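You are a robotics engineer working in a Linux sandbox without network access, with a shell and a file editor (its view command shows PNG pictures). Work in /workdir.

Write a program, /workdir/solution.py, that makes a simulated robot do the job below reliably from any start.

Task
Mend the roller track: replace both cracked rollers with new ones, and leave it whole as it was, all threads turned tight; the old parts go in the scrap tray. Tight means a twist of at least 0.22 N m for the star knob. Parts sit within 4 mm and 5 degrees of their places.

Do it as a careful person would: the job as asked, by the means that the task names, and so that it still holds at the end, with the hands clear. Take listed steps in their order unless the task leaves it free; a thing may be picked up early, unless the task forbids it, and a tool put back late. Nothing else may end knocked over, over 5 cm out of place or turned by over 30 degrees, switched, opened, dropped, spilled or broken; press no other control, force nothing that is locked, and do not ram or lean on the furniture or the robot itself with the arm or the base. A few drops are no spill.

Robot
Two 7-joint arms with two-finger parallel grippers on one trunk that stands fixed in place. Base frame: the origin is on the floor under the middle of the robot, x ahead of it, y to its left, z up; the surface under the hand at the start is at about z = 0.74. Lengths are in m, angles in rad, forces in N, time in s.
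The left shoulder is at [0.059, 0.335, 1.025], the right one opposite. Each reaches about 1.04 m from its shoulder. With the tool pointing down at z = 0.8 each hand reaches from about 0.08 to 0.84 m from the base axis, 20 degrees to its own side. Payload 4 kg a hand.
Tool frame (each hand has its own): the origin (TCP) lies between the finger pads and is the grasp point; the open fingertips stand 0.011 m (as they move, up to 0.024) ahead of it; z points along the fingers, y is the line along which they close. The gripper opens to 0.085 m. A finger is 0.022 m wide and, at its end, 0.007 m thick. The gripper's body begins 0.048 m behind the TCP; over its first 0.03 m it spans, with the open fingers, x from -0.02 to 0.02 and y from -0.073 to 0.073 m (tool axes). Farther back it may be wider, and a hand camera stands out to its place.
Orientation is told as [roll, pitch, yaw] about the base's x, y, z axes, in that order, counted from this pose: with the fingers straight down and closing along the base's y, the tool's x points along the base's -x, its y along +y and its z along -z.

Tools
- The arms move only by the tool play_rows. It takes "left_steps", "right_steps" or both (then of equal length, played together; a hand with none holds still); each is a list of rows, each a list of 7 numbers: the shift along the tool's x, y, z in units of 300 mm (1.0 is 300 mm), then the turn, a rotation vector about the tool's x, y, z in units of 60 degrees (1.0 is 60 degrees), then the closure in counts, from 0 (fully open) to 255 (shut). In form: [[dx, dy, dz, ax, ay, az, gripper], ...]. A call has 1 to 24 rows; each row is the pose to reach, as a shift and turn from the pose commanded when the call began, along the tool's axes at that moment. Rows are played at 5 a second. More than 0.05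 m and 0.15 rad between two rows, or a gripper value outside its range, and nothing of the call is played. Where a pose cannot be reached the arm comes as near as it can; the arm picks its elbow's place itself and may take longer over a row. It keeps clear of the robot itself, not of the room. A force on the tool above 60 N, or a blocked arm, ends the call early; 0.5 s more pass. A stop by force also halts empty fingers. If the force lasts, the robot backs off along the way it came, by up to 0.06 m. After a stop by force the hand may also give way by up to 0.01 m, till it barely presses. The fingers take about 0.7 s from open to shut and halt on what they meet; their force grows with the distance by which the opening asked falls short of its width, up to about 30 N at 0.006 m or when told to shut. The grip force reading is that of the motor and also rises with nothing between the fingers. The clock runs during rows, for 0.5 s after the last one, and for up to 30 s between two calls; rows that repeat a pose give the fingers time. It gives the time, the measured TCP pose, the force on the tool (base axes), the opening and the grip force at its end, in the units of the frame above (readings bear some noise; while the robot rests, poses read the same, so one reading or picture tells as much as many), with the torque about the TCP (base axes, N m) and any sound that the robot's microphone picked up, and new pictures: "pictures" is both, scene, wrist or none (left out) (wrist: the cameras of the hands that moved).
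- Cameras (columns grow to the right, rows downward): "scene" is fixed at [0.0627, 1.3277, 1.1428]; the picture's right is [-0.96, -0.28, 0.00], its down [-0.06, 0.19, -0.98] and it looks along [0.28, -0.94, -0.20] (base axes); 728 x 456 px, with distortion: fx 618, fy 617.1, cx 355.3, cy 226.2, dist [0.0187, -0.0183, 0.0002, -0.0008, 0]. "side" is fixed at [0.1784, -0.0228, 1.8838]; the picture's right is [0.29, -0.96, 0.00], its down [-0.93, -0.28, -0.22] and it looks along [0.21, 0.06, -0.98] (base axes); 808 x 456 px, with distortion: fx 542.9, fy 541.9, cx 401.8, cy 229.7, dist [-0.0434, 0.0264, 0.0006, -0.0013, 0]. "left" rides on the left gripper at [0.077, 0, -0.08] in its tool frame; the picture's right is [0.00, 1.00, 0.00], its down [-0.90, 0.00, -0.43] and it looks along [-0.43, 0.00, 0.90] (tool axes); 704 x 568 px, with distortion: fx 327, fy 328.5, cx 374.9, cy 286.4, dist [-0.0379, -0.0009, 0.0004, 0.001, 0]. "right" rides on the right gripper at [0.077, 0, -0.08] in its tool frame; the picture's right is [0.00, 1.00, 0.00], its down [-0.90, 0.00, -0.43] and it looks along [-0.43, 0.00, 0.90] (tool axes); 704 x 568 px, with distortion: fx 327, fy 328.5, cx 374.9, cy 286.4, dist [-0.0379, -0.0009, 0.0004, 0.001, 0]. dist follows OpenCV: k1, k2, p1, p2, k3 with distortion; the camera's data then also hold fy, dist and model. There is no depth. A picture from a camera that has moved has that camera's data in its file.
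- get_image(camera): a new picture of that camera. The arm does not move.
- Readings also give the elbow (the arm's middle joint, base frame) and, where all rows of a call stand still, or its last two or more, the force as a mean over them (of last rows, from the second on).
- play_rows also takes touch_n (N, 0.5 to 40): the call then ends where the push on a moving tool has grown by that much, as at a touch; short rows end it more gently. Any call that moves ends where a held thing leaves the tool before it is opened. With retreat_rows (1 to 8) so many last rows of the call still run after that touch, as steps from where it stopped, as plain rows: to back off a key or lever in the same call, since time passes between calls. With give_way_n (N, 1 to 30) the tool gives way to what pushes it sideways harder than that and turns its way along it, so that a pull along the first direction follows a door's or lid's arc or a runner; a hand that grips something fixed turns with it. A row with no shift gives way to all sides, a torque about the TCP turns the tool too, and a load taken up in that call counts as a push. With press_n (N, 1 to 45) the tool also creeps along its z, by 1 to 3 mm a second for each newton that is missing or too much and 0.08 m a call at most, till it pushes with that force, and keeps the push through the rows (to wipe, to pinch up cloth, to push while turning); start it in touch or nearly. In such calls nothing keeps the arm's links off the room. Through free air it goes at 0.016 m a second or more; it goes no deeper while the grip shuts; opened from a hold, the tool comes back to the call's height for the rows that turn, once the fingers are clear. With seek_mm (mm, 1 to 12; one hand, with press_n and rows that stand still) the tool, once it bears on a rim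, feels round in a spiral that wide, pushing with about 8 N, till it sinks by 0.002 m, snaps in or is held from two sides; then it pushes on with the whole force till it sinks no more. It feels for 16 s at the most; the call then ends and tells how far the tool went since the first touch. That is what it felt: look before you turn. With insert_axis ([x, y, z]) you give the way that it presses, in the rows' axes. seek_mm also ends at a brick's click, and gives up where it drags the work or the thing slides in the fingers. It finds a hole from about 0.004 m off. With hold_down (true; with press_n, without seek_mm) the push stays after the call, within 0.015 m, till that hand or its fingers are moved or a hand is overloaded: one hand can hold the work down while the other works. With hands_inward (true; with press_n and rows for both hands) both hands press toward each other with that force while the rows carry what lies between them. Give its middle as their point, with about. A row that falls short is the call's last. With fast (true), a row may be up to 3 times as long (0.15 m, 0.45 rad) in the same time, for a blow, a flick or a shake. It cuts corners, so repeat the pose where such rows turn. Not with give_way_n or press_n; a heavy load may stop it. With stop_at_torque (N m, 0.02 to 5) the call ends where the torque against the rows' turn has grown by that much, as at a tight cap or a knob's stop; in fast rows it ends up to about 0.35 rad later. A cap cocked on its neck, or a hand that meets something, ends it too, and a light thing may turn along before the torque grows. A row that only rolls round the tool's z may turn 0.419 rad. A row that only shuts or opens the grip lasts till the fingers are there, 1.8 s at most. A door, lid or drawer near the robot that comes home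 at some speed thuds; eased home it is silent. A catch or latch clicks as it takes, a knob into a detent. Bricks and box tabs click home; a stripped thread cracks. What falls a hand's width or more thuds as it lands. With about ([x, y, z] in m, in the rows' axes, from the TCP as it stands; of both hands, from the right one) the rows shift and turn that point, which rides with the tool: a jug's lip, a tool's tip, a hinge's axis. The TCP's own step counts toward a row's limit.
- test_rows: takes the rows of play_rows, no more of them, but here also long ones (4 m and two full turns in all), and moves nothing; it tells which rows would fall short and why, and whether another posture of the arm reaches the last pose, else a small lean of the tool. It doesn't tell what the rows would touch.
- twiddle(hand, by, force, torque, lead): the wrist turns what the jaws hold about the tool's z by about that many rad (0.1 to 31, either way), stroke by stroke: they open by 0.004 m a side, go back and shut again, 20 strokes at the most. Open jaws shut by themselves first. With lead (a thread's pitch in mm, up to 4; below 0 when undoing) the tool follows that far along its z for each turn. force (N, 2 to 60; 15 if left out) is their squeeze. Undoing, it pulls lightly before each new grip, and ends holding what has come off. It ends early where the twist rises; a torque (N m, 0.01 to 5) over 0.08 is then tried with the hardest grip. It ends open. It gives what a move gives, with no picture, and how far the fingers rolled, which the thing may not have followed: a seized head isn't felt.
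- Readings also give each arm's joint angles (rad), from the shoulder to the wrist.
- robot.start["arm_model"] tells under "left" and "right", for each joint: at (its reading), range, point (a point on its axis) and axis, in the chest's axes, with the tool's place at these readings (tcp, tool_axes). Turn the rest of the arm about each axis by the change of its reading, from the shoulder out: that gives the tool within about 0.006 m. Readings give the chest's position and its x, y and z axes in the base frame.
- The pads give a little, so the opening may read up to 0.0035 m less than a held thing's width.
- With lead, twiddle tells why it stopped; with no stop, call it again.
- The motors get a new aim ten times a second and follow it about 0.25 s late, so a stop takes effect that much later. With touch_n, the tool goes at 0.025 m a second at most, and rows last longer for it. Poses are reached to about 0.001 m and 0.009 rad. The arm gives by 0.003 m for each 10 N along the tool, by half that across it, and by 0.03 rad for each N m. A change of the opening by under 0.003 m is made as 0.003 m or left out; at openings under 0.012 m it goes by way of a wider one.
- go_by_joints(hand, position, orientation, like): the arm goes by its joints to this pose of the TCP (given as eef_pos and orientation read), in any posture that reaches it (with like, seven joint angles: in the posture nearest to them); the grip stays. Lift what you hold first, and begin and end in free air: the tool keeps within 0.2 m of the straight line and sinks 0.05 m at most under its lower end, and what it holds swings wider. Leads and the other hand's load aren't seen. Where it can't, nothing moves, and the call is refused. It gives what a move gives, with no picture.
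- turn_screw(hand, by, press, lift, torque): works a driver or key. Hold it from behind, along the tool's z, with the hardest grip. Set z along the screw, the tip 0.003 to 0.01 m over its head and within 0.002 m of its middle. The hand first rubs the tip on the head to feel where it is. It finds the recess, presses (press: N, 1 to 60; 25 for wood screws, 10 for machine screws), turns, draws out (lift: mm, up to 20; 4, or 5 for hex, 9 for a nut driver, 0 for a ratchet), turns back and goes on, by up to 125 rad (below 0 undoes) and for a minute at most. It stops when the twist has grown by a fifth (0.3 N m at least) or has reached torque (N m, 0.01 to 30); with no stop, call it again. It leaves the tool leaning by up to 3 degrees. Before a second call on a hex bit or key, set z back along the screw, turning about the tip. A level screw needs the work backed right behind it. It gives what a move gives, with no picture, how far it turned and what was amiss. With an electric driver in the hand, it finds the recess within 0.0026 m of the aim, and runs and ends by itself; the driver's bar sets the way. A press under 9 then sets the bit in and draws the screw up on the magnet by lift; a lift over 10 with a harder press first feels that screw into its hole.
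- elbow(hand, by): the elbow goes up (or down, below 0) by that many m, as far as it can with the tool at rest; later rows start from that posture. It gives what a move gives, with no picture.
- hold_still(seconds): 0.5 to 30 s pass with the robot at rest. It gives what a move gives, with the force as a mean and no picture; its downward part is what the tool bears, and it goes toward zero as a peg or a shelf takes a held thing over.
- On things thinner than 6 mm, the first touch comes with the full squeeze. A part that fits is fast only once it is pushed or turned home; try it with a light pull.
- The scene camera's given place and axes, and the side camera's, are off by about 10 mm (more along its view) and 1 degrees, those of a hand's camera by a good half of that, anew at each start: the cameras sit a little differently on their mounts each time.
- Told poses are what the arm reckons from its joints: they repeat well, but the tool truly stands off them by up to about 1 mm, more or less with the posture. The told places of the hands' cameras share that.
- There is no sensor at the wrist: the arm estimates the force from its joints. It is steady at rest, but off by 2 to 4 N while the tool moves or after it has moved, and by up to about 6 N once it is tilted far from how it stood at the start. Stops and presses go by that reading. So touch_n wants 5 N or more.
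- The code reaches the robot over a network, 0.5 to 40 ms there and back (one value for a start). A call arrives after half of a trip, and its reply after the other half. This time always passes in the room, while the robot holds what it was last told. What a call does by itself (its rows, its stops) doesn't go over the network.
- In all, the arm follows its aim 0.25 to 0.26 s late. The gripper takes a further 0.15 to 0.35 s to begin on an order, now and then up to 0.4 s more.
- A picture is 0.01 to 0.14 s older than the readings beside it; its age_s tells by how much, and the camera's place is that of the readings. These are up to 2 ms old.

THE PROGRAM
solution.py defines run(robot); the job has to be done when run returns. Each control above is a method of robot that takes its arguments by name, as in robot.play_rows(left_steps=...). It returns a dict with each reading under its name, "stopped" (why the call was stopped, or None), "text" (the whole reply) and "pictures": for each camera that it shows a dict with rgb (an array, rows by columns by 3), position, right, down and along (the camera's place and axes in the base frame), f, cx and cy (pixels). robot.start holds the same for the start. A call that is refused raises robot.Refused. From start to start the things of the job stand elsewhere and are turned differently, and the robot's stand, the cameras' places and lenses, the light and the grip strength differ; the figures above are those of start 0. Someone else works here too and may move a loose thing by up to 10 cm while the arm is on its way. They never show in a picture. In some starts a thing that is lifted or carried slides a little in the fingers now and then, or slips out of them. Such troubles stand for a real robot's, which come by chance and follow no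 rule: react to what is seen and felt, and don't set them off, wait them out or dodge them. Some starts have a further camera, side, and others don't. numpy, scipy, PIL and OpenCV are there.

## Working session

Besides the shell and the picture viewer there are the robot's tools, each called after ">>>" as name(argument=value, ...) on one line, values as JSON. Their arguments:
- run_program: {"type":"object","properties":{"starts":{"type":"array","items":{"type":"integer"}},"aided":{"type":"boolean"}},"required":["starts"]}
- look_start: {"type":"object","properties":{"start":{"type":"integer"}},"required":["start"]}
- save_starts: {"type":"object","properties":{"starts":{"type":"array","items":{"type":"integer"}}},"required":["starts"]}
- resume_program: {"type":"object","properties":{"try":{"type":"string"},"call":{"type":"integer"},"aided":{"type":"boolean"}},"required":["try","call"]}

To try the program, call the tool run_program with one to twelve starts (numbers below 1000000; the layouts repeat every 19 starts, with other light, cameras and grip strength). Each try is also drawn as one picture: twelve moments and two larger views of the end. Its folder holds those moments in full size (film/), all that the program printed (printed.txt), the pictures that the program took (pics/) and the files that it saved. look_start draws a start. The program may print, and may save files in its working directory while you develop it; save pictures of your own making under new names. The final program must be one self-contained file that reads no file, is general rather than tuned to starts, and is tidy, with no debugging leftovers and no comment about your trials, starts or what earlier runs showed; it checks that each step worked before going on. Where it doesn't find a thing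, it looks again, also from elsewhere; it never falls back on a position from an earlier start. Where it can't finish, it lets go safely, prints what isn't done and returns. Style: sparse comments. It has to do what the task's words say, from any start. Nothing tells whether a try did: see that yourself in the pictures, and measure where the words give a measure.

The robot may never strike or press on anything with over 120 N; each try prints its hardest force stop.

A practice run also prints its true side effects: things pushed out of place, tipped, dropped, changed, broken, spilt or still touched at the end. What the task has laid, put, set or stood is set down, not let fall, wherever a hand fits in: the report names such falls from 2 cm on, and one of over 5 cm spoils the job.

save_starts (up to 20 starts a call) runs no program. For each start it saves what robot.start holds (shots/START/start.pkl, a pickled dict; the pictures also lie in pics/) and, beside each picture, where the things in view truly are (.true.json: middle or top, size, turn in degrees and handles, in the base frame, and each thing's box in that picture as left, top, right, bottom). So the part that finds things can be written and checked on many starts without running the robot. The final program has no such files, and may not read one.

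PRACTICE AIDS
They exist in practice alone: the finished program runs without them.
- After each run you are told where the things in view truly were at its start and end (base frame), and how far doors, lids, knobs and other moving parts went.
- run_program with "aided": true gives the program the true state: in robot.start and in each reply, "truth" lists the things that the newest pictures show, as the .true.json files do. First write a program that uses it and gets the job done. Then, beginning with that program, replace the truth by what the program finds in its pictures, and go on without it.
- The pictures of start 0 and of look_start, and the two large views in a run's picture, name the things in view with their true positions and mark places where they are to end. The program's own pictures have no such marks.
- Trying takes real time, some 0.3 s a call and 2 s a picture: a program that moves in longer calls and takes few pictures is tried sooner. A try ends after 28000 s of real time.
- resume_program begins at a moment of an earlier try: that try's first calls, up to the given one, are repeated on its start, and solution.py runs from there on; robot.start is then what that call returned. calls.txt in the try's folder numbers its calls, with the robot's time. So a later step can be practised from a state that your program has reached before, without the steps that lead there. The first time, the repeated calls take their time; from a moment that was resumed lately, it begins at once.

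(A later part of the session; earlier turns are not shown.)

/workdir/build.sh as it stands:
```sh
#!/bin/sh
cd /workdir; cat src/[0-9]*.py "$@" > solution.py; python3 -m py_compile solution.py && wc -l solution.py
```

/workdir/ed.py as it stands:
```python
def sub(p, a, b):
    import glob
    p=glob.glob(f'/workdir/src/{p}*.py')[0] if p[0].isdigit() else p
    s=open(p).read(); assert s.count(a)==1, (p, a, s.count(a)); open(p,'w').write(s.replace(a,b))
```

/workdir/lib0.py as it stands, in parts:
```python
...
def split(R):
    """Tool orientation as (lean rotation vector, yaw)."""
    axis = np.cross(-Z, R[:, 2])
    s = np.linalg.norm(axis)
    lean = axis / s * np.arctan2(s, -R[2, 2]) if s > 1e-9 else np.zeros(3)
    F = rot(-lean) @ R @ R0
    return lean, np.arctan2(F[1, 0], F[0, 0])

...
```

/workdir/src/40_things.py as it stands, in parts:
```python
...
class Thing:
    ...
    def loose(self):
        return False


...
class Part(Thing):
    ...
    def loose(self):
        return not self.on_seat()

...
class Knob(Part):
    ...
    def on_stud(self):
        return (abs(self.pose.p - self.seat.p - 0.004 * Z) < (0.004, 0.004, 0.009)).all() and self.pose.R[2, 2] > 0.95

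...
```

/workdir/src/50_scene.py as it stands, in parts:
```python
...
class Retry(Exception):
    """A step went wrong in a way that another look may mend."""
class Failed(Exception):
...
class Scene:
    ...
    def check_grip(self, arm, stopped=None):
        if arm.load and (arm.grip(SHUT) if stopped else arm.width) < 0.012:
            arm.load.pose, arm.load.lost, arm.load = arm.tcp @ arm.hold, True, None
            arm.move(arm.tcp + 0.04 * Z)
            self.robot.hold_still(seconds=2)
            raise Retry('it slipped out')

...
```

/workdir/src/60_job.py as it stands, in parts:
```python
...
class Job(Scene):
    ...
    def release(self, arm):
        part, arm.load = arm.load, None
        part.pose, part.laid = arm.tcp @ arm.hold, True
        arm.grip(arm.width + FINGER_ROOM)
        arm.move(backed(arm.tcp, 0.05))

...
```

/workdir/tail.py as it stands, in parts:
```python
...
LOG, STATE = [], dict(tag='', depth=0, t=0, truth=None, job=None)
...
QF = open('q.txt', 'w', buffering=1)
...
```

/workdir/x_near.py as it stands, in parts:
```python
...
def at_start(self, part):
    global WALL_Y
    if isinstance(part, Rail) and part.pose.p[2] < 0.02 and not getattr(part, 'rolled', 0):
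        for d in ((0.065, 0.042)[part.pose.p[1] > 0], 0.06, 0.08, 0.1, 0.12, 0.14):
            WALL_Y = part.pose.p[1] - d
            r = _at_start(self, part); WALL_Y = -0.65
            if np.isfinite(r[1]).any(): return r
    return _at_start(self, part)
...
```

View /workdir/runs/034_start546/film.png

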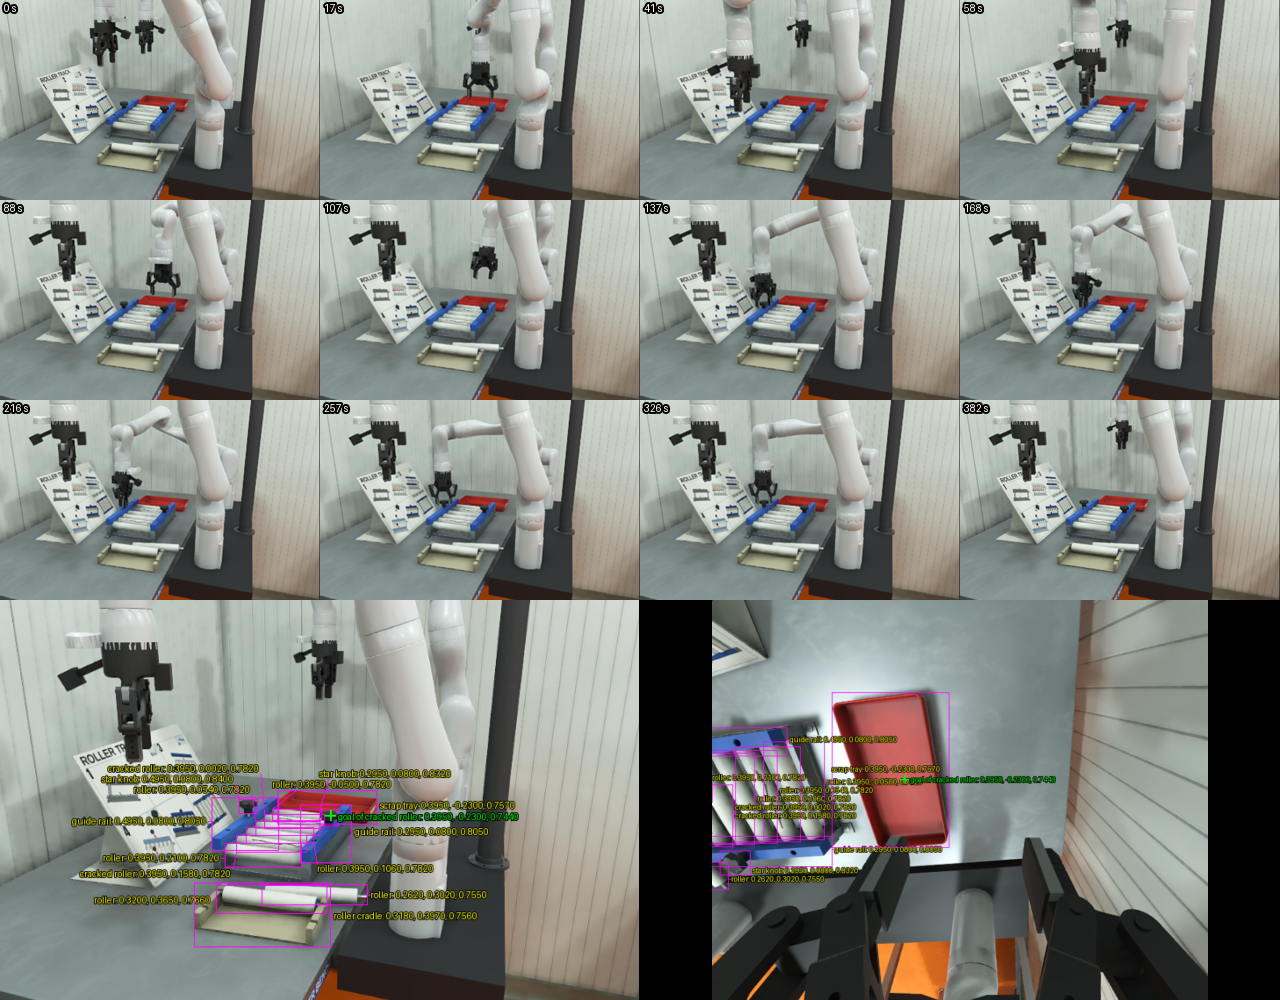

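```bash
cd /workdir && cat runs/034_start546/printed.txt; sed -n 60,80p runs/034_start546/q.txt; sed -n 165,200p runs/034_start546/q.txt; sed -n 80,110p runs/034_start546/calls.txt; cat x_block.py
```

```text
Stopped: the star knob does not come off. Not done: take the knobs off; take the rails off; put the cracked rollers in the scrap tray; fit the new rollers; check the other rollers; put the rails back; turn the knobs tight.
110 right play route  [-0.03 -0.24  0.24] q [ 0.79  0.17  0.33  1.91 -0.06  1.07 -0.2 ] elbow [0.05 0.05 0.41] top [0.06 0.04 0.41]
110 right play locate_fixture  [-0.03 -0.24  0.24] q [ 0.79  0.17  0.33  1.91 -0.06  1.07 -0.2 ] elbow [0.06 0.05 0.41] top [0.06 0.04 0.41]
113 right play route  [ 0.01 -0.43  0.24] q [ 0.42  0.18  0.55  1.92 -0.11  1.08  0.41] elbow [0.07 0.03 0.41] top [ 0.07 -0.    0.41]
114 right play locate_fixture  [ 0.01 -0.43  0.24] q [ 0.42  0.18  0.55  1.92 -0.11  1.08  0.41] elbow [0.07 0.03 0.41] top [ 0.07 -0.    0.41]
122 right play route  [ 0.15 -0.05  0.19] q [ 0.73  0.95  0.26  0.74 -0.18  1.62  0.21] elbow [0.26 0.22 0.24] top [0.27 0.21 0.24]
123 right play locate star knob [ 0.15 -0.05  0.19] q [ 0.73  0.95  0.26  0.74 -0.18  1.62  0.21] elbow [0.26 0.22 0.24] top [0.27 0.21 0.25]
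125 right play route  [0.05 0.06 0.19] q [ 0.96  0.95  0.27  0.74 -0.23  1.62 -0.02] elbow [0.2  0.28 0.24] top [0.22 0.26 0.25]
125 right play locate star knob [0.05 0.06 0.19] q [ 0.95  0.95  0.27  0.74 -0.23  1.62 -0.02] elbow [0.2  0.28 0.24] top [0.22 0.26 0.25]
129 right play route  [0.1  0.   0.16] q [ 1.01  0.85  0.55  1.14 -0.42  1.27 -1.02] elbow [0.17 0.27 0.28] top [0.22 0.21 0.29]
130 right play take star knob [0.1  0.   0.16] q [ 1.01  0.85  0.55  1.13 -0.42  1.27 -1.01] elbow [0.17 0.27 0.28] top [0.22 0.21 0.29]
131 right play take star knob [0.1  0.   0.14] q [ 1.01  0.86  0.54  1.16 -0.43  1.23 -1.  ] elbow [0.18 0.27 0.27] top [0.22 0.21 0.29]
132 right play take star knob [ 0.1  -0.    0.14] q [ 1.01  0.86  0.54  1.17 -0.43  1.23 -1.  ] elbow [0.18 0.27 0.27] top [0.22 0.21 0.29]
133 right play take star knob [0.1  0.   0.14] q [ 1.    0.87  0.54  1.14 -0.43  1.24 -1.01] elbow [0.18 0.27 0.27] top [0.23 0.21 0.28]
134 right play take star knob [0.1  0.   0.14] q [ 1.01  0.86  0.54  1.16 -0.43  1.23 -1.  ] elbow [0.18 0.27 0.27] top [0.22 0.21 0.29]
136 right play take star knob [ 0.1  -0.    0.11] q [ 1.    0.9   0.52  1.21 -0.45  1.15 -1.  ] elbow [0.18 0.28 0.26] top [0.23 0.22 0.27]
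137 right play take star knob [ 0.1  -0.    0.11] q [ 1.01  0.9   0.53  1.2  -0.44  1.15 -1.  ] elbow [0.18 0.28 0.26] top [0.23 0.22 0.27]
138 right play take star knob [ 0.1  -0.    0.11] q [ 1.    0.9   0.52  1.21 -0.44  1.15 -0.99] elbow [0.18 0.28 0.26] top [0.23 0.22 0.27]
139 right play take star knob [0.1  0.   0.11] q [ 1.    0.9   0.52  1.2  -0.44  1.15 -0.99] elbow [0.18 0.28 0.26] top [0.23 0.22 0.27]
140 right play take star knob [ 0.1  -0.    0.11] q [ 1.01  0.9   0.53  1.2  -0.44  1.15 -1.  ] elbow [0.18 0.28 0.26] top [0.23 0.22 0.27]
141 right play take star knob [ 0.1  -0.    0.11] q [ 1.01  0.9   0.53  1.2  -0.44  1.15 -1.  ] elbow [0.18 0.28 0.26] top [0.23 0.22 0.27]
145 right play unscrew star knobstar knob [0.1  0.   0.11] q [ 0.31  1.13 -1.12  1.17  0.98  1.37  1.65] elbow [0.36 0.11 0.19] top [0.23 0.22 0.28]
343 right play unscrew star knobstar knob [ 0.1  -0.    0.12] q [ 0.33  1.1  -1.1   1.14  0.95  1.39  1.67] elbow [0.36 0.11 0.2 ] top [0.23 0.22 0.28]
344 right play unscrew star knobstar knob [0.1  0.   0.12] q [ 0.33  1.1  -1.1   1.14  0.94  1.39  1.67] elbow [0.35 0.11 0.2 ] top [0.23 0.22 0.28]
345 right play unscrew star knobstar knob [0.1  0.   0.12] q [ 0.33  1.1  -1.1   1.15  0.94  1.39  1.67] elbow [0.36 0.11 0.2 ] top [0.23 0.22 0.28]
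350 right play unscrew star knobstar knob [ 0.1  -0.    0.12] q [ 1.22  1.05  1.11  1.2  -0.91  1.39 -1.44] elbow [0.13 0.34 0.2 ] top [0.23 0.22 0.28]
350 right play unscrew star knobstar knob [ 0.1  -0.    0.12] q [ 1.22  1.05  1.1   1.19 -0.9   1.39 -1.43] elbow [0.13 0.34 0.2 ] top [0.23 0.22 0.28]
355 right play unscrew star knobstar knob [0.1  0.   0.12] q [ 0.33  1.1  -1.1   1.14  0.94  1.39  1.68] elbow [0.36 0.11 0.2 ] top [0.23 0.22 0.28]
356 right play unscrew star knobstar knob [0.1  0.   0.12] q [ 0.33  1.09 -1.09  1.14  0.94  1.39  1.67] elbow [0.35 0.11 0.2 ] top [0.23 0.22 0.28]
357 right play unscrew star knobstar knob [0.1  0.   0.12] q [ 0.33  1.09 -1.09  1.15  0.94  1.39  1.67] elbow [0.35 0.11 0.2 ] top [0.23 0.22 0.28]
362 right play unscrew star knobstar knob [0.1  0.   0.12] q [ 1.23  1.05  1.12  1.2  -0.91  1.4  -1.44] elbow [0.13 0.34 0.2 ] top [0.23 0.22 0.28]
362 right play unscrew star knobstar knob [ 0.1  -0.    0.12] q [ 1.22  1.05  1.11  1.19 -0.91  1.4  -1.44] elbow [0.13 0.34 0.2 ] top [0.23 0.22 0.28]
363 right play lift star knob [ 0.1  -0.    0.13] q [ 1.22  1.04  1.12  1.19 -0.9   1.41 -1.44] elbow [0.13 0.34 0.21] top [0.23 0.22 0.28]
367 right play route star knob [ 0.19 -0.21  0.06] q [ 0.83  1.    0.92  1.4  -0.83  1.14 -0.31] elbow [0.25 0.26 0.22] top [0.29 0.11 0.28]
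369 right ELBOW route star knob [ 0.19 -0.21  0.06] q [ 0.51  0.85  0.27  1.39 -0.26  0.93 -0.7 ] elbow [0.28 0.15 0.28] top [0.29 0.11 0.28]
370 right play lower star knob [ 0.19 -0.21  0.06] q [ 0.51  0.85  0.27  1.4  -0.26  0.93 -0.7 ] elbow [0.28 0.15 0.28] top [0.29 0.11 0.28]
371 right play lower star knob [ 0.19 -0.21  0.06] q [ 0.52  0.86  0.28  1.39 -0.25  0.93 -0.71] elbow [0.28 0.15 0.28] top [0.29 0.11 0.28]
372 right play lower star knob [ 0.19 -0.21  0.06] q [ 0.52  0.85  0.27  1.4  -0.25  0.93 -0.7 ] elbow [0.28 0.15 0.28] top [0.29 0.11 0.28]
373 right play lower star knob [ 0.19 -0.21  0.06] q [ 0.51  0.86  0.27  1.39 -0.26  0.93 -0.7 ] elbow [0.28 0.15 0.27] top [0.29 0.11 0.28]
376 right play lower star knob [ 0.19 -0.21  0.02] q [ 0.5   0.92  0.25  1.41 -0.27  0.85 -0.69] elbow [0.3  0.16 0.26] top [0.31 0.12 0.26]
377 right play lay_aside star knob [ 0.19 -0.21  0.02] q [ 0.51  0.92  0.26  1.41 -0.27  0.85 -0.7 ] elbow [0.29 0.16 0.25] top [0.31 0.12 0.26]
378 right play lay_aside star knob [ 0.19 -0.21  0.07] q [ 0.52  0.84  0.27  1.39 -0.24  0.95 -0.71] elbow [0.28 0.15 0.28] top [0.29 0.11 0.28]
382 right play route  [ 0.05 -0.45  0.33] q [ 0.12  0.2   0.28  1.58 -0.06  1.38  0.07] elbow [0.08 0.   0.41] top [ 0.08 -0.01  0.41]
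80 103.6 s get_image
81 107.3 s play_rows
82 109.7 s play_rows
83 110.4 s play_rows
84 110.4 s get_image
85 112.9 s play_rows
86 113.6 s play_rows
87 113.6 s get_image
88 121.9 s play_rows
89 122.6 s play_rows
90 122.6 s get_image
91 124.6 s play_rows
92 125.3 s play_rows
93 125.3 s get_image
94 129.2 s play_rows
95 129.9 s play_rows
96 129.9 s get_image
97 130.8 s play_rows
98 131.8 s play_rows
99 132.7 s play_rows
100 133.6 s play_rows
101 135.9 s play_rows
102 136.8 s play_rows
103 137.7 s play_rows
104 138.6 s play_rows
105 139.5 s play_rows
106 141.1 s play_rows
107 144.6 s play_rows
108 145.5 s play_rows
109 146.2 s play_rows
110 150.6 s play_rows

# ---- development: stale beliefs on purpose
_park, _way, _neigh = Job.park, Job.way, Job.neighbours
def park(self, part):
    self.force = None
    knob = self.knobs[1]
    if part is self.knobs[0] or part is self.rails[1]:
        if part is self.rails[1]:
            knob = self.knobs[0]
        true = knob.pose
        knob.pose = true + np.array([0.06, 0.06, 0]) * (1 if part is self.knobs[0] else -1)
        blind = self.rng.random() < 0.7
        say('STALE', brief(knob), 'true', brief(true), 'blind', blind)
        if blind:
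            self.force = true.p * (1, 1, 0) + (0.008 * X if part is self.knobs[0] else -self.rng.uniform(0.02, 0.14) * X)
            self.bring(part, self.at_seat, lambda p: p.lowest(p.pose) < 0.008 and p.pose.p[1] < -0.2 or p.pose.p[1] > 0.2, park=True)
            self.booked.pop(part, None)
            return
    _park(self, part)
def way(self, part, destination, park):
    w = _way(self, part, destination, park)
    if w and getattr(self, 'force', None) is not None and not self.blocked[self.nb:] and w.arm.side == 'right':
        w = w._replace(goal=Pose(self.force + w.goal.p[2] * Z, w.goal.R))
    return w
_carry = Job.carry
def carry(self, part, w):
    self.force = None
    return _carry(self, part, w)
Job.park, Job.way, Job.carry = park, way, carry
_init2 = Job.__init__
def init2(self, robot):
    _init2(self, robot); self.rng = np.random.default_rng(int(robot.start['pictures']['left']['rgb'].sum())); self.nb = 99
Job.__init__ = init2
```

```bash
cd /workdir && cat > solution.py <<'E'
import numpy as np
def show(tag, r):
    print(tag, round(r['time_s'],1), np.round(r['right_eef_pos'],4), np.round(r['right_orientation'],3), 'F', r['right_force'], 'M', r['right_moment'], 'w', r['right_gripper_width'], r['stopped'], [(t['name'], t['centre']) for t in r.get('truth', []) if 'knob' in t['name']][:2])
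def run(robot):
    show('start', robot.start)
    show('pull3', robot.play_rows(right_steps=[[0,0,-0.01,0,0,0,255]]*2, pictures='wrist'))
    show('hold', robot.hold_still(seconds=1))
    show('pull6', robot.play_rows(right_steps=[[0,0,-0.01,0,0,0,255]]*2, pictures='wrist'))
    show('pull9', robot.play_rows(right_steps=[[0,0,-0.01,0,0,0,255]]*2, pictures='wrist'))
    show('pull12', robot.play_rows(right_steps=[[0,0,-0.01,0,0,0,255]]*2, pictures='wrist'))
E
```

```text
(no output)
```

>>> resume_program(try="034_start546", call=182, aided=true)

```text
start 546: the program ran to its end; ended at 326 s after 5 calls; force stops 0; side effects: track knob is still touched; picture: runs/035_start546/film.png
truly, at the start (base frame, m): roller middle [0.395, 0.21, 0.782], turned -90.0 degrees; roller middle [0.262, 0.302, 0.755], turned -78.0 degrees; roller middle [0.395, 0.106, 0.782], turned -90.0 degrees; roller middle [0.395, 0.054, 0.782], turned -90.0 degrees; roller middle [0.32, 0.365, 0.766], turned -87.0 degrees; roller middle [0.395, -0.05, 0.782], turned -90.0 degrees; guide rail middle [0.295, 0.08, 0.805], turned -90.0 degrees; guide rail middle [0.495, 0.08, 0.805], turned -90.0 degrees; star knob middle [0.295, 0.08, 0.832], turned -90.0 degrees; star knob middle [0.495, 0.08, 0.832], turned -90.0 degrees; cracked roller middle [0.395, 0.158, 0.782], turned -90.0 degrees; cracked roller middle [0.395, 0.002, 0.782], turned -90.0 degrees; track scrap top [0.395, -0.23, 0.744], turned -90.0 degrees; scrap tray middle [0.395, -0.23, 0.757], turned -90.0 degrees; leaflet middle [0.685, 0.155, 0.873], turned -85.0 degrees; roller cradle middle [0.318, 0.397, 0.756], turned -87.0 degrees
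truly, at the end (base frame, m): roller middle [0.395, 0.21, 0.782], turned -90.0 degrees; roller middle [0.262, 0.302, 0.755], turned -78.0 degrees; roller middle [0.395, 0.106, 0.782], turned -90.0 degrees; roller middle [0.395, 0.054, 0.782], turned -90.0 degrees; roller middle [0.32, 0.365, 0.766], turned -87.0 degrees; roller middle [0.395, -0.05, 0.782], turned -90.0 degrees; guide rail middle [0.295, 0.08, 0.805], turned -90.0 degrees; guide rail middle [0.495, 0.08, 0.805], turned -90.0 degrees; star knob middle [0.295, 0.08, 0.832], turned -90.0 degrees; star knob middle [0.494, 0.079, 0.85], turned 110.0 degrees; cracked roller middle [0.395, 0.158, 0.782], turned -90.0 degrees; cracked roller middle [0.395, 0.002, 0.782], turned -90.0 degrees; track scrap top [0.395, -0.23, 0.744], turned -90.0 degrees; leaflet middle [0.685, 0.155, 0.873], turned -85.0 degrees; scrap tray middle [0.395, -0.23, 0.757], turned -90.0 degrees; roller cradle middle [0.318, 0.397, 0.756], turned -87.0 degrees
start 320.3 [0.4963 0.0805 0.8585] [ 0.004 -0.005 -0.169] F [-1.0, 1.5, 2.7] M [0.01, -0.02, 0.06] w 0.0351 None [('star knob', [0.295, 0.08, 0.832]), ('star knob', [0.495, 0.08, 0.84])]
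pull3 321.2 [0.4957 0.0805 0.8589] [ 0.003 -0.005 -0.175] F [0.7, 1.8, -0.4] M [0.05, -0.14, 0.02] w 0.0351 None [('star knob', [0.295, 0.08, 0.832]), ('star knob', [0.495, 0.08, 0.841])]
hold 322.8 [0.4957 0.0805 0.8591] [ 0.003 -0.005 -0.175] F [0.7, 1.8, -0.1] M [0.07, -0.16, 0.01] w 0.0351 None [('star knob', [0.295, 0.08, 0.832]), ('star knob', [0.495, 0.08, 0.841])]
pull6 323.7 [0.4947 0.0797 0.8619] [ 0.    -0.003 -0.175] F [-0.8, 0.1, -0.2] M [-0.05, -0.08, -0.05] w 0.0351 None [('star knob', [0.295, 0.08, 0.832]), ('star knob', [0.494, 0.079, 0.844])]
pull9 324.6 [0.4958 0.08   0.865 ] [ 0.002 -0.003 -0.175] F [-0.7, 0.2, -0.5] M [-0.07, -0.11, -0.1] w 0.0351 None [('star knob', [0.295, 0.08, 0.832]), ('star knob', [0.495, 0.079, 0.847])]
pull12 325.5 [0.4955 0.0799 0.868 ] [ 0.002 -0.003 -0.175] F [-0.4, -0.2, -0.3] M [0.07, -0.11, -0.17] w 0.0351 None [('star knob', [0.295, 0.08, 0.832]), ('star knob', [0.494, 0.079, 0.85])]
```

```bash
cd /workdir && for r in runs/032_start50[0-9] runs/033_start52? runs/034_start534; do echo $r $(grep -c "unscrew" $r/q.txt); grep "unscrew" $r/q.txt | sed -n '6p;9p' | cut -c1-170; grep "unscrew" $r/q.txt | tail -8 | sed -n '1p;4p' | cut -c1-170; done
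```

```text
runs/032_start500 89
164 right play unscrew star knobstar knob [0.1  0.   0.11] q [ 0.14  1.13 -1.04  1.06  0.92  1.38  1.7 ] elbow [0.37 0.05 0.19] top [0.29 0.17 0.26]
170 right play unscrew star knobstar knob [0.1  0.   0.11] q [ 0.95  1.07  1.05  1.12 -0.88  1.38 -1.52] elbow [0.22 0.3  0.2 ] top [0.28 0.17 0.26]
385 right play unscrew star knobstar knob [-0.1  -0.    0.11] q [ 1.47  0.88  1.24  1.79 -0.91  1.18 -1.16] elbow [0.04 0.33 0.26] top [0.17 0.16 0.35]
391 right play unscrew star knobstar knob [-0.1  -0.    0.11] q [ 0.07  0.95 -1.22  1.73  0.97  1.19  1.39] elbow [0.34 0.02 0.25] top [0.17 0.15 0.35]
runs/032_start501 89
167 right play unscrew star knobstar knob [ 0.1  -0.    0.11] q [ 0.1   1.   -1.07  1.44  0.9   1.24  1.53] elbow [0.35 0.02 0.23] top [0.23 0.16 0.32]
173 right play unscrew star knobstar knob [0.1  0.   0.11] q [ 1.21  0.98  1.17  1.5  -0.93  1.27 -1.33] elbow [0.14 0.33 0.23] top [0.23 0.16 0.32]
394 right play unscrew star knobstar knob [-0.1  -0.    0.11] q [ 1.68  0.71  1.18  2.   -0.8   1.   -1.14] elbow [-0.02  0.28  0.31] top [0.11 0.15 0.38]
400 right play unscrew star knobstar knob [-0.1  -0.    0.11] q [ 0.14  0.9  -1.32  1.96  0.99  1.14  1.27] elbow [0.33 0.03 0.27] top [0.11 0.15 0.38]
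runs/032_start502 94
173 left play unscrew star knobstar knob [0.1  0.   0.11] q [ 0.9   1.03  1.06  1.24 -0.88  1.34 -1.64] elbow [ 0.23 -0.28  0.21] top [ 0.28 -0.13  0.28]
179 left play unscrew star knobstar knob [0.1  0.   0.11] q [ 0.04  1.02 -0.9   1.21  0.78  1.25  1.52] elbow [ 0.35 -0.01  0.23] top [ 0.28 -0.13  0.28]
412 right play unscrew star knobstar knob [-0.1  -0.    0.11] q [ 1.46  0.94  1.12  1.52 -0.88  1.24 -1.35] elbow [0.05 0.34 0.24] top [0.17 0.21 0.32]
418 right play unscrew star knobstar knob [-0.1   0.    0.11] q [ 0.35  1.   -1.1   1.46  0.91  1.25  1.51] elbow [0.33 0.11 0.23] top [0.17 0.21 0.32]
runs/032_start503 94
279 right play unscrew star knobstar knob [0.1  0.   0.11] q [ 0.37  1.13 -0.96  0.96  0.85  1.39  1.76] elbow [0.35 0.13 0.19] top [0.26 0.22 0.25]
286 right play unscrew star knobstar knob [0.1  0.   0.11] q [ 1.06  1.08  0.97  1.01 -0.83  1.39 -1.58] elbow [0.19 0.32 0.19] top [0.26 0.22 0.25]
524 right play unscrew star knobstar knob [-0.1   0.    0.11] q [ 1.6   0.93  1.2   1.63 -0.92  1.24 -1.26] elbow [-0.    0.34  0.25] top [0.15 0.21 0.34]
530 right play unscrew star knobstar knob [-0.1   0.    0.11] q [ 0.36  0.99 -1.17  1.57  0.95  1.24  1.44] elbow [0.33 0.11 0.24] top [0.15 0.21 0.34]
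runs/032_start504 89
165 left play unscrew star knobstar knob [ 0.1  -0.    0.11] q [ 0.9   1.02  1.04  1.25 -0.86  1.32 -1.63] elbow [ 0.23 -0.28  0.22] top [ 0.28 -0.13  0.28]
171 left play unscrew star knobstar knob [0.1  0.   0.11] q [ 0.03  1.04 -0.94  1.2   0.82  1.28  1.51] elbow [ 0.36 -0.    0.22] top [ 0.28 -0.13  0.28]
391 right play unscrew star knobstar knob [-0.1   0.    0.11] q [ 1.46  0.94  1.1   1.51 -0.86  1.23 -1.36] elbow [0.05 0.34 0.25] top [0.17 0.21 0.32]
397 right play unscrew star knobstar knob [-0.1   0.    0.11] q [ 0.34  1.01 -1.12  1.46  0.93  1.25  1.49] elbow [0.33 0.11 0.23] top [0.17 0.21 0.32]
runs/032_start505 94
165 left play unscrew star knobstar knob [ 0.1  -0.    0.11] q [ 0.77  1.09  0.98  1.01 -0.84  1.4  -1.72] elbow [ 0.28 -0.26  0.19] top [ 0.31 -0.14  0.24]
172 left play unscrew star knobstar knob [0.1  0.   0.11] q [ 0.06  1.14 -0.99  0.96  0.88  1.4   1.61] elbow [ 0.38 -0.02  0.18] top [ 0.32 -0.13  0.24]
407 right play unscrew star knobstar knob [-0.1   0.    0.11] q [ 1.34  0.99  1.09  1.36 -0.87  1.3  -1.44] elbow [0.09 0.34 0.23] top [0.2  0.22 0.3 ]
413 right play unscrew star knobstar knob [-0.1   0.    0.11] q [ 0.32  1.05 -1.1   1.32  0.93  1.31  1.53] elbow [0.35 0.11 0.21] top [0.2  0.21 0.3 ]
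runs/032_start506 94
175 left play unscrew star knobstar knob [0.1  0.   0.11] q [ 0.86  0.98  0.93  1.24 -0.76  1.27 -1.7 ] elbow [ 0.24 -0.26  0.23] top [ 0.28 -0.13  0.28]
182 left play unscrew star knobstar knob [ 0.1  -0.    0.11] q [ 0.01  1.06 -1.01  1.21  0.88  1.3   1.47] elbow [0.37 0.   0.21] top [ 0.28 -0.13  0.28]
416 right play unscrew star knobstar knob [-0.1   0.    0.11] q [ 1.47  0.96  1.16  1.52 -0.91  1.27 -1.34] elbow [0.04 0.35 0.24] top [0.17 0.21 0.32]
423 right play unscrew star knobstar knob [-0.1  -0.    0.11] q [ 0.35  0.99 -1.08  1.46  0.89  1.24  1.51] elbow [0.33 0.11 0.24] top [0.17 0.21 0.32]
runs/032_start507 89
164 right play unscrew star knobstar knob [0.1  0.   0.11] q [ 0.28  1.14 -0.97  0.92  0.87  1.41  1.79] elbow [0.37 0.1  0.18] top [0.29 0.19 0.24]
170 right play unscrew star knobstar knob [ 0.1  -0.    0.11] q [ 0.92  1.09  0.94  0.96 -0.82  1.41 -1.59] elbow [0.23 0.3  0.19] top [0.29 0.19 0.24]
394 right play unscrew star knobstar knob [-0.1   0.    0.11] q [ 1.46  0.89  1.15  1.66 -0.87  1.19 -1.31] elbow [0.05 0.33 0.26] top [0.17 0.18 0.34]
400 right play unscrew star knobstar knob [-0.1   0.    0.11] q [ 0.2   0.99 -1.19  1.6   0.96  1.24  1.38] elbow [0.34 0.06 0.24] top [0.17 0.18 0.34]
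runs/032_start508 94
167 right play unscrew star knobstar knob [0.1  0.   0.11] q [ 0.32  1.11 -1.1   1.16  0.95  1.37  1.66] elbow [0.36 0.11 0.19] top [0.23 0.22 0.28]
174 right play unscrew star knobstar knob [ 0.1  -0.    0.11] q [ 1.23  1.06  1.1   1.22 -0.92  1.36 -1.42] elbow [0.13 0.35 0.2 ] top [0.23 0.22 0.28]
403 right play unscrew star knobstar knob [-0.1  -0.    0.11] q [ 1.64  0.78  0.99  1.73 -0.74  1.05 -1.35] elbow [-0.01  0.3   0.3 ] top [0.12 0.21 0.35]
409 right play unscrew star knobstar knob [-0.1   0.    0.11] q [ 0.4   0.97 -1.22  1.67  0.97  1.22  1.39] elbow [0.32 0.12 0.24] top [0.12 0.21 0.35]
runs/032_start509 89
162 right play unscrew star knobstar knob [ 0.1  -0.    0.11] q [ 0.03  1.09 -1.05  1.17  0.91  1.34  1.63] elbow [0.37 0.   0.2 ] top [0.29 0.14 0.28]
169 right play unscrew star knobstar knob [0.1  0.   0.11] q [ 0.89  1.01  0.98  1.22 -0.82  1.31 -1.52] elbow [0.23 0.27 0.22] top [0.29 0.14 0.28]
379 right play unscrew star knobstar knob [-0.1  -0.    0.11] q [ 1.47  1.07  1.56  1.9  -1.1   1.41 -0.93] elbow [0.05 0.37 0.2 ] top [0.17 0.13 0.37]
385 right play unscrew star knobstar knob [-0.1   0.    0.11] q [-0.07  0.95 -1.3   1.84  1.    1.19  1.32] elbow [ 0.34 -0.04  0.25] top [0.16 0.13 0.37]
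runs/033_start520 94
162 right play unscrew star knobstar knob [0.1  0.   0.11] q [ 0.08  1.03 -1.12  1.44  0.94  1.26  1.5 ] elbow [0.36 0.02 0.22] top [0.23 0.16 0.32]
168 right play unscrew star knobstar knob [0.1  0.   0.11] q [ 1.2   0.98  1.14  1.5  -0.91  1.26 -1.34] elbow [0.14 0.32 0.23] top [0.23 0.16 0.32]
414 right play unscrew star knobstar knob [-0.1  -0.    0.11] q [ 1.68  0.72  1.18  2.01 -0.82  1.   -1.13] elbow [-0.02  0.28  0.31] top [0.11 0.15 0.38]
419 right play unscrew star knobstar knob [-0.1   0.    0.11] q [ 0.14  0.89 -1.3   1.96  0.98  1.13  1.28] elbow [0.32 0.04 0.27] top [0.11 0.15 0.38]
runs/033_start521 94
175 left play unscrew star knobstar knob [ 0.1  -0.    0.11] q [ 0.88  1.01  0.99  1.24 -0.82  1.3  -1.67] elbow [ 0.23 -0.27  0.22] top [ 0.28 -0.13  0.28]
181 left play unscrew star knobstar knob [ 0.1  -0.    0.11] q [ 0.02  1.04 -0.97  1.21  0.84  1.28  1.49] elbow [ 0.36 -0.    0.22] top [ 0.28 -0.13  0.28]
414 right play unscrew star knobstar knob [-0.1   0.    0.11] q [ 1.46  0.94  1.11  1.51 -0.88  1.24 -1.35] elbow [0.05 0.34 0.24] top [0.17 0.21 0.32]
420 right play unscrew star knobstar knob [-0.1   0.    0.11] q [ 0.34  1.   -1.1   1.46  0.92  1.25  1.5 ] elbow [0.33 0.11 0.23] top [0.17 0.21 0.32]
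runs/033_start522 94
247 right play unscrew star knobstar knob [0.1  0.   0.11] q [ 0.36  1.15 -1.02  0.96  0.9   1.41  1.74] elbow [0.36 0.13 0.18] top [0.26 0.22 0.25]
253 right play unscrew star knobstar knob [0.1  0.   0.11] q [ 1.06  1.09  0.98  1.01 -0.84  1.4  -1.59] elbow [0.19 0.32 0.19] top [0.26 0.22 0.24]
486 right play unscrew star knobstar knob [-0.1   0.    0.11] q [ 1.6   0.92  1.18  1.63 -0.9   1.23 -1.27] elbow [-0.    0.34  0.25] top [0.14 0.21 0.34]
492 right play unscrew star knobstar knob [-0.1  -0.    0.11] q [ 0.37  0.96 -1.13  1.57  0.92  1.22  1.46] elbow [0.32 0.12 0.24] top [0.14 0.21 0.34]
runs/033_start523 94
175 left play unscrew star knobstar knob [ 0.1  -0.    0.11] q [ 0.89  1.02  1.02  1.25 -0.85  1.32 -1.65] elbow [ 0.23 -0.28  0.22] top [ 0.28 -0.13  0.28]
182 left play unscrew star knobstar knob [ 0.1  -0.    0.11] q [ 0.02  1.04 -0.96  1.2   0.83  1.28  1.5 ] elbow [ 0.36 -0.    0.22] top [ 0.28 -0.13  0.28]
416 right play unscrew star knobstar knob [-0.1   0.    0.11] q [ 1.46  0.94  1.12  1.51 -0.88  1.24 -1.36] elbow [0.05 0.34 0.24] top [0.17 0.21 0.32]
422 right play unscrew star knobstar knob [-0.1  -0.    0.11] q [ 0.32  1.04 -1.18  1.45  0.98  1.3   1.47] elbow [0.35 0.11 0.22] top [0.17 0.21 0.32]
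runs/034_start534 94
156 right play unscrew star knobstar knob [ 0.1  -0.    0.11] q [ 0.23  1.02 -1.01  1.32  0.87  1.26  1.61] elbow [0.35 0.07 0.22] top [0.23 0.19 0.3 ]
162 right play unscrew star knobstar knob [0.1  0.   0.11] q [ 1.23  1.02  1.15  1.38 -0.94  1.32 -1.37] elbow [0.13 0.34 0.21] top [0.23 0.19 0.3 ]
479 left play unscrew star knobstar knob [-0.1   0.    0.11] q [ 0.11  0.91 -1.33  1.97  1.    1.14  1.  ] elbow [ 0.33 -0.03  0.26] top [ 0.11 -0.14  0.38]
485 left play unscrew star knobstar knob [-0.1  -0.    0.11] q [ 1.69  0.72  1.21  2.03 -0.82  1.   -1.37] elbow [-0.02 -0.28  0.31] top [ 0.11 -0.14  0.38]
```

```bash
cd /workdir && cat > e.py <<'E'
from ed import sub
sub('60', """        self.check_grip(arm, arm.play([aim + 0.003 * Z] * 2))
        fast = arm.tcp.p[2] - height < 0.001
""", """        self.check_grip(arm, arm.play([aim + (max(height - aim.p[2], 0) + 0.003) * Z] * 2))
        fast = arm.tcp.p[2] - height < 0.0013
""")
sub('60', """        raise Failed(f'the {knob.name} does not come off')
""", """        self.release(arm)
        raise Retry('the knob did not come off')
""")
sub('60', """        if not np.isfinite(best[0]):
            raise Failed(f'the {part.name} lies where""", """        if not (np.isfinite(best[0]) and part.loose()):
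            raise Failed(f'the {part.name} lies where""")
sub('40', """    def best_fit(self, views, pose):
        fits =""", """    def loose(self):
        return not self.on_stud()

    def best_fit(self, views, pose):
        fits =""")
sub('40', "np.array([0.09, 0.225, 0.173])", "np.array([0.09, 0.235, 0.173])")
E
python3 e.py
sed -i 's/(0.065, 0.042)\[part.pose.p\[1\] > 0\]/(0.065, 0.042)[int(part.pose.p[1] > 0)]/' x_near.py
cat >> tail.py <<'E'
_on_thread = Job.on_thread
def on_thread(self, arm):
    a, h, f = arm.aim.p[2], arm.tcp.p[2], arm.reply[arm.side + '_force'][2]
    rec = []
    p = arm.play
    def play(*x, **k):
        r = p(*x, **k); rec.append((arm.tcp.p[2], arm.reply[arm.side + '_force'][2])); return r
    arm.play = play
    try: r = _on_thread(self, arm)
    finally: del arm.play
    print('PULL', round(STATE['t']), arm.side, STATE['tag'].split()[0], f'above {1000 * (h - a):.1f} rise {1000 * (rec[0][0] - h):.1f} F {f} {rec[0][1]}', r, file=QF)
    return r
Job.on_thread = on_thread
E
./build.sh tail.py x_near.py
```

```text
1565 solution.py
```

>>> run_program(starts=[546,533,539,542,534], aided=true)

```text
start 546: the program ran to its end; ended at 1339 s after 878 calls; force stops 0; side effects: none; picture: runs/036_start546/film.png
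truly, at the start (base frame, m): roller middle [0.395, 0.21, 0.782], turned -90.0 degrees; roller middle [0.262, 0.302, 0.755], turned -78.0 degrees; roller middle [0.395, 0.106, 0.782], turned -90.0 degrees; roller middle [0.395, 0.054, 0.782], turned -90.0 degrees; roller middle [0.32, 0.365, 0.766], turned -87.0 degrees; roller middle [0.395, -0.05, 0.782], turned -90.0 degrees; guide rail middle [0.295, 0.08, 0.805], turned -90.0 degrees; guide rail middle [0.495, 0.08, 0.805], turned -90.0 degrees; star knob middle [0.295, 0.08, 0.832], turned -90.0 degrees; star knob middle [0.495, 0.08, 0.832], turned -90.0 degrees; cracked roller middle [0.395, 0.158, 0.782], turned -90.0 degrees; cracked roller middle [0.395, 0.002, 0.782], turned -90.0 degrees; track scrap top [0.395, -0.23, 0.744], turned -90.0 degrees; scrap tray middle [0.395, -0.23, 0.757], turned -90.0 degrees; leaflet middle [0.685, 0.155, 0.873], turned -85.0 degrees; roller cradle middle [0.318, 0.397, 0.756], turned -87.0 degrees
truly, at the end (base frame, m): roller middle [0.395, 0.21, 0.782], turned -90.0 degrees; roller middle [0.394, 0.158, 0.782], turned -90.0 degrees; roller middle [0.395, 0.106, 0.782], turned -90.0 degrees; roller middle [0.395, 0.054, 0.782], turned -90.0 degrees; roller middle [0.394, 0.002, 0.782], turned -90.0 degrees; roller middle [0.395, -0.05, 0.782], turned -90.0 degrees; guide rail middle [0.296, 0.08, 0.805], turned -90.0 degrees; guide rail middle [0.495, 0.08, 0.805], turned -90.0 degrees; star knob middle [0.295, 0.08, 0.832], turned 103.0 degrees; star knob middle [0.495, 0.08, 0.832], turned -33.0 degrees; cracked roller middle [0.395, -0.254, 0.759], turned -90.0 degrees; cracked roller middle [0.396, -0.205, 0.759], turned -90.0 degrees; track scrap top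 [0.395, -0.23, 0.744], turned -90.0 degrees; scrap tray middle [0.395, -0.23, 0.757], turned -90.0 degrees; roller cradle middle [0.318, 0.398, 0.756], turned -87.0 degrees

start 533: the program ran to its end; ended at 1561 s after 1036 calls; force stops 0; side effects: none; picture: runs/036_start533/film.png
truly, at the start (base frame, m): roller middle [0.395, 0.11, 0.782], turned -90.0 degrees; roller middle [0.39, 0.407, 0.755], turned 56.0 degrees; roller middle [0.395, 0.006, 0.782], turned -90.0 degrees; roller middle [0.395, -0.046, 0.782], turned -90.0 degrees; roller middle [0.376, 0.246, 0.766], turned -91.0 degrees; roller middle [0.395, -0.15, 0.782], turned -90.0 degrees; guide rail middle [0.295, -0.02, 0.805], turned -90.0 degrees; guide rail middle [0.495, -0.02, 0.805], turned -90.0 degrees; star knob middle [0.295, -0.02, 0.832], turned -90.0 degrees; star knob middle [0.495, -0.02, 0.832], turned -90.0 degrees; cracked roller middle [0.395, 0.058, 0.782], turned -90.0 degrees; cracked roller middle [0.395, -0.098, 0.782], turned -90.0 degrees; track scrap top [0.395, -0.33, 0.744], turned -90.0 degrees; scrap tray middle [0.395, -0.33, 0.757], turned -90.0 degrees; roller cradle middle [0.377, 0.278, 0.756], turned -91.0 degrees; leaflet middle [0.721, -0.104, 0.873], turned -80.0 degrees
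truly, at the end (base frame, m): roller middle [0.395, 0.11, 0.782], turned -90.0 degrees; roller middle [0.395, 0.059, 0.782], turned 90.0 degrees; roller middle [0.395, 0.006, 0.782], turned -90.0 degrees; roller middle [0.395, -0.046, 0.782], turned -90.0 degrees; roller middle [0.395, -0.098, 0.782], turned -90.0 degrees; roller middle [0.395, -0.15, 0.782], turned -90.0 degrees; guide rail middle [0.294, -0.02, 0.805], turned -90.0 degrees; guide rail middle [0.495, -0.02, 0.805], turned -90.0 degrees; star knob middle [0.295, -0.02, 0.832], turned 73.0 degrees; star knob middle [0.495, -0.02, 0.832], turned -106.0 degrees; cracked roller middle [0.408, -0.354, 0.759], turned -90.0 degrees; cracked roller middle [0.408, -0.306, 0.759], turned -90.0 degrees; track scrap top [0.395, -0.33, 0.744], turned -90.0 degrees; scrap tray middle [0.395, -0.33, 0.757], turned -90.0 degrees; roller cradle middle [0.377, 0.278, 0.756], turned -91.0 degrees

start 539: the program ran to its end; ended at 1368 s after 894 calls; force stops 0; side effects: none; picture: runs/036_start539/film.png
truly, at the start (base frame, m): roller middle [0.395, 0.11, 0.782], turned -90.0 degrees; roller middle [0.437, 0.385, 0.758], turned 173.0 degrees; roller middle [0.395, 0.006, 0.782], turned -90.0 degrees; roller middle [0.395, -0.046, 0.782], turned -90.0 degrees; roller middle [0.388, 0.243, 0.766], turned -108.0 degrees; roller middle [0.395, -0.15, 0.782], turned -90.0 degrees; guide rail middle [0.295, -0.02, 0.805], turned -90.0 degrees; guide rail middle [0.495, -0.02, 0.805], turned -90.0 degrees; star knob middle [0.295, -0.02, 0.832], turned -90.0 degrees; star knob middle [0.495, -0.02, 0.832], turned -90.0 degrees; cracked roller middle [0.395, 0.058, 0.782], turned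 -90.0 degrees; cracked roller middle [0.395, -0.098, 0.782], turned -90.0 degrees; track scrap top [0.395, -0.33, 0.744], turned -90.0 degrees; leaflet middle [0.678, -0.113, 0.873], turned -82.0 degrees; roller cradle middle [0.398, 0.273, 0.756], turned -108.0 degrees; scrap tray middle [0.395, -0.33, 0.757], turned -90.0 degrees
truly, at the end (base frame, m): roller middle [0.395, 0.11, 0.782], turned -90.0 degrees; roller middle [0.396, 0.058, 0.782], turned 90.0 degrees; roller middle [0.395, 0.006, 0.782], turned -90.0 degrees; roller middle [0.395, -0.046, 0.782], turned -90.0 degrees; roller middle [0.395, -0.098, 0.782], turned -90.0 degrees; roller middle [0.395, -0.15, 0.782], turned -90.0 degrees; guide rail middle [0.295, -0.02, 0.805], turned -90.0 degrees; guide rail middle [0.495, -0.02, 0.805], turned -90.0 degrees; star knob middle [0.295, -0.02, 0.832], turned 94.0 degrees; star knob middle [0.495, -0.02, 0.832], turned -101.0 degrees; cracked roller middle [0.408, -0.305, 0.759], turned -90.0 degrees; cracked roller middle [0.408, -0.356, 0.759], turned -90.0 degrees; track scrap top [0.395, -0.33, 0.744], turned -90.0 degrees; scrap tray middle [0.395, -0.33, 0.757], turned -90.0 degrees; roller cradle middle [0.398, 0.273, 0.756], turned -108.0 degrees

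start 542: the program ran to its end; ended at 1337 s after 863 calls; force stops 0; side effects: none; picture: runs/036_start542/film.png
truly, at the start (base frame, m): roller middle [0.495, 0.21, 0.782], turned -90.0 degrees; roller middle [0.441, 0.477, 0.758], turned 145.0 degrees; roller middle [0.495, 0.106, 0.782], turned -90.0 degrees; roller middle [0.495, 0.054, 0.782], turned -90.0 degrees; roller middle [0.457, 0.349, 0.766], turned -92.0 degrees; roller middle [0.495, -0.05, 0.782], turned -90.0 degrees; guide rail middle [0.395, 0.08, 0.805], turned -90.0 degrees; guide rail middle [0.595, 0.08, 0.805], turned -90.0 degrees; star knob middle [0.395, 0.08, 0.832], turned -90.0 degrees; star knob middle [0.595, 0.08, 0.832], turned -90.0 degrees; cracked roller middle [0.495, 0.158, 0.782], turned -90.0 degrees; cracked roller middle [0.495, 0.002, 0.782], turned -90.0 degrees; track scrap top [0.495, -0.23, 0.744], turned -90.0 degrees; scrap tray middle [0.495, -0.23, 0.757], turned -90.0 degrees; roller cradle middle [0.458, 0.381, 0.756], turned -92.0 degrees
truly, at the end (base frame, m): roller middle [0.495, 0.21, 0.782], turned -90.0 degrees; roller middle [0.496, 0.158, 0.782], turned 90.0 degrees; roller middle [0.495, 0.106, 0.782], turned -90.0 degrees; roller middle [0.495, 0.054, 0.782], turned -90.0 degrees; roller middle [0.495, 0.002, 0.782], turned -90.0 degrees; roller middle [0.495, -0.05, 0.782], turned -90.0 degrees; guide rail middle [0.395, 0.079, 0.805], turned -90.0 degrees; guide rail middle [0.595, 0.081, 0.805], turned -90.0 degrees; star knob middle [0.395, 0.08, 0.832], turned 86.0 degrees; star knob middle [0.595, 0.08, 0.832], turned 77.0 degrees; cracked roller middle [0.495, -0.253, 0.759], turned -90.0 degrees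; cracked roller middle [0.496, -0.205, 0.759], turned -90.0 degrees; track scrap top [0.495, -0.23, 0.744], turned -90.0 degrees; scrap tray middle [0.495, -0.23, 0.757], turned -90.0 degrees; roller cradle middle [0.458, 0.381, 0.756], turned -92.0 degrees

start 534: the program ran to its end; ended at 1380 s after 911 calls; force stops 0; side effects: none; picture: runs/036_start534/film.png
truly, at the start (base frame, m): roller middle [0.395, 0.16, 0.782], turned -90.0 degrees; roller middle [0.438, 0.429, 0.758], turned -40.0 degrees; roller middle [0.395, 0.056, 0.782], turned -90.0 degrees; roller middle [0.395, 0.004, 0.782], turned -90.0 degrees; roller middle [0.436, 0.237, 0.755], turned 83.0 degrees; roller middle [0.395, -0.1, 0.782], turned -90.0 degrees; guide rail middle [0.295, 0.03, 0.805], turned -90.0 degrees; guide rail middle [0.495, 0.03, 0.805], turned -90.0 degrees; star knob middle [0.295, 0.03, 0.832], turned -90.0 degrees; star knob middle [0.495, 0.03, 0.832], turned -90.0 degrees; cracked roller middle [0.395, 0.108, 0.782], turned -90.0 degrees; cracked roller middle [0.395, -0.048, 0.782], turned -90.0 degrees; track scrap top [0.395, -0.28, 0.744], turned -90.0 degrees; roller cradle middle [0.456, 0.318, 0.756], turned -93.0 degrees; leaflet middle [0.679, -0.032, 0.873], turned -99.0 degrees; scrap tray middle [0.395, -0.28, 0.757], turned -90.0 degrees
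truly, at the end (base frame, m): roller middle [0.395, 0.16, 0.782], turned -90.0 degrees; roller middle [0.394, 0.108, 0.782], turned -90.0 degrees; roller middle [0.395, 0.056, 0.782], turned -90.0 degrees; roller middle [0.395, 0.004, 0.782], turned -90.0 degrees; roller middle [0.395, -0.048, 0.782], turned 90.0 degrees; roller middle [0.395, -0.1, 0.782], turned -90.0 degrees; guide rail middle [0.295, 0.03, 0.805], turned -90.0 degrees; guide rail middle [0.495, 0.03, 0.805], turned -90.0 degrees; star knob middle [0.295, 0.03, 0.832], turned 104.0 degrees; star knob middle [0.495, 0.03, 0.832], turned 70.0 degrees; cracked roller middle [0.407, -0.303, 0.759], turned -90.0 degrees; cracked roller middle [0.407, -0.256, 0.759], turned -89.0 degrees; track scrap top [0.395, -0.28, 0.744], turned -90.0 degrees; scrap tray middle [0.395, -0.28, 0.757], turned -90.0 degrees; roller cradle middle [0.456, 0.318, 0.756], turned -93.0 degrees
```

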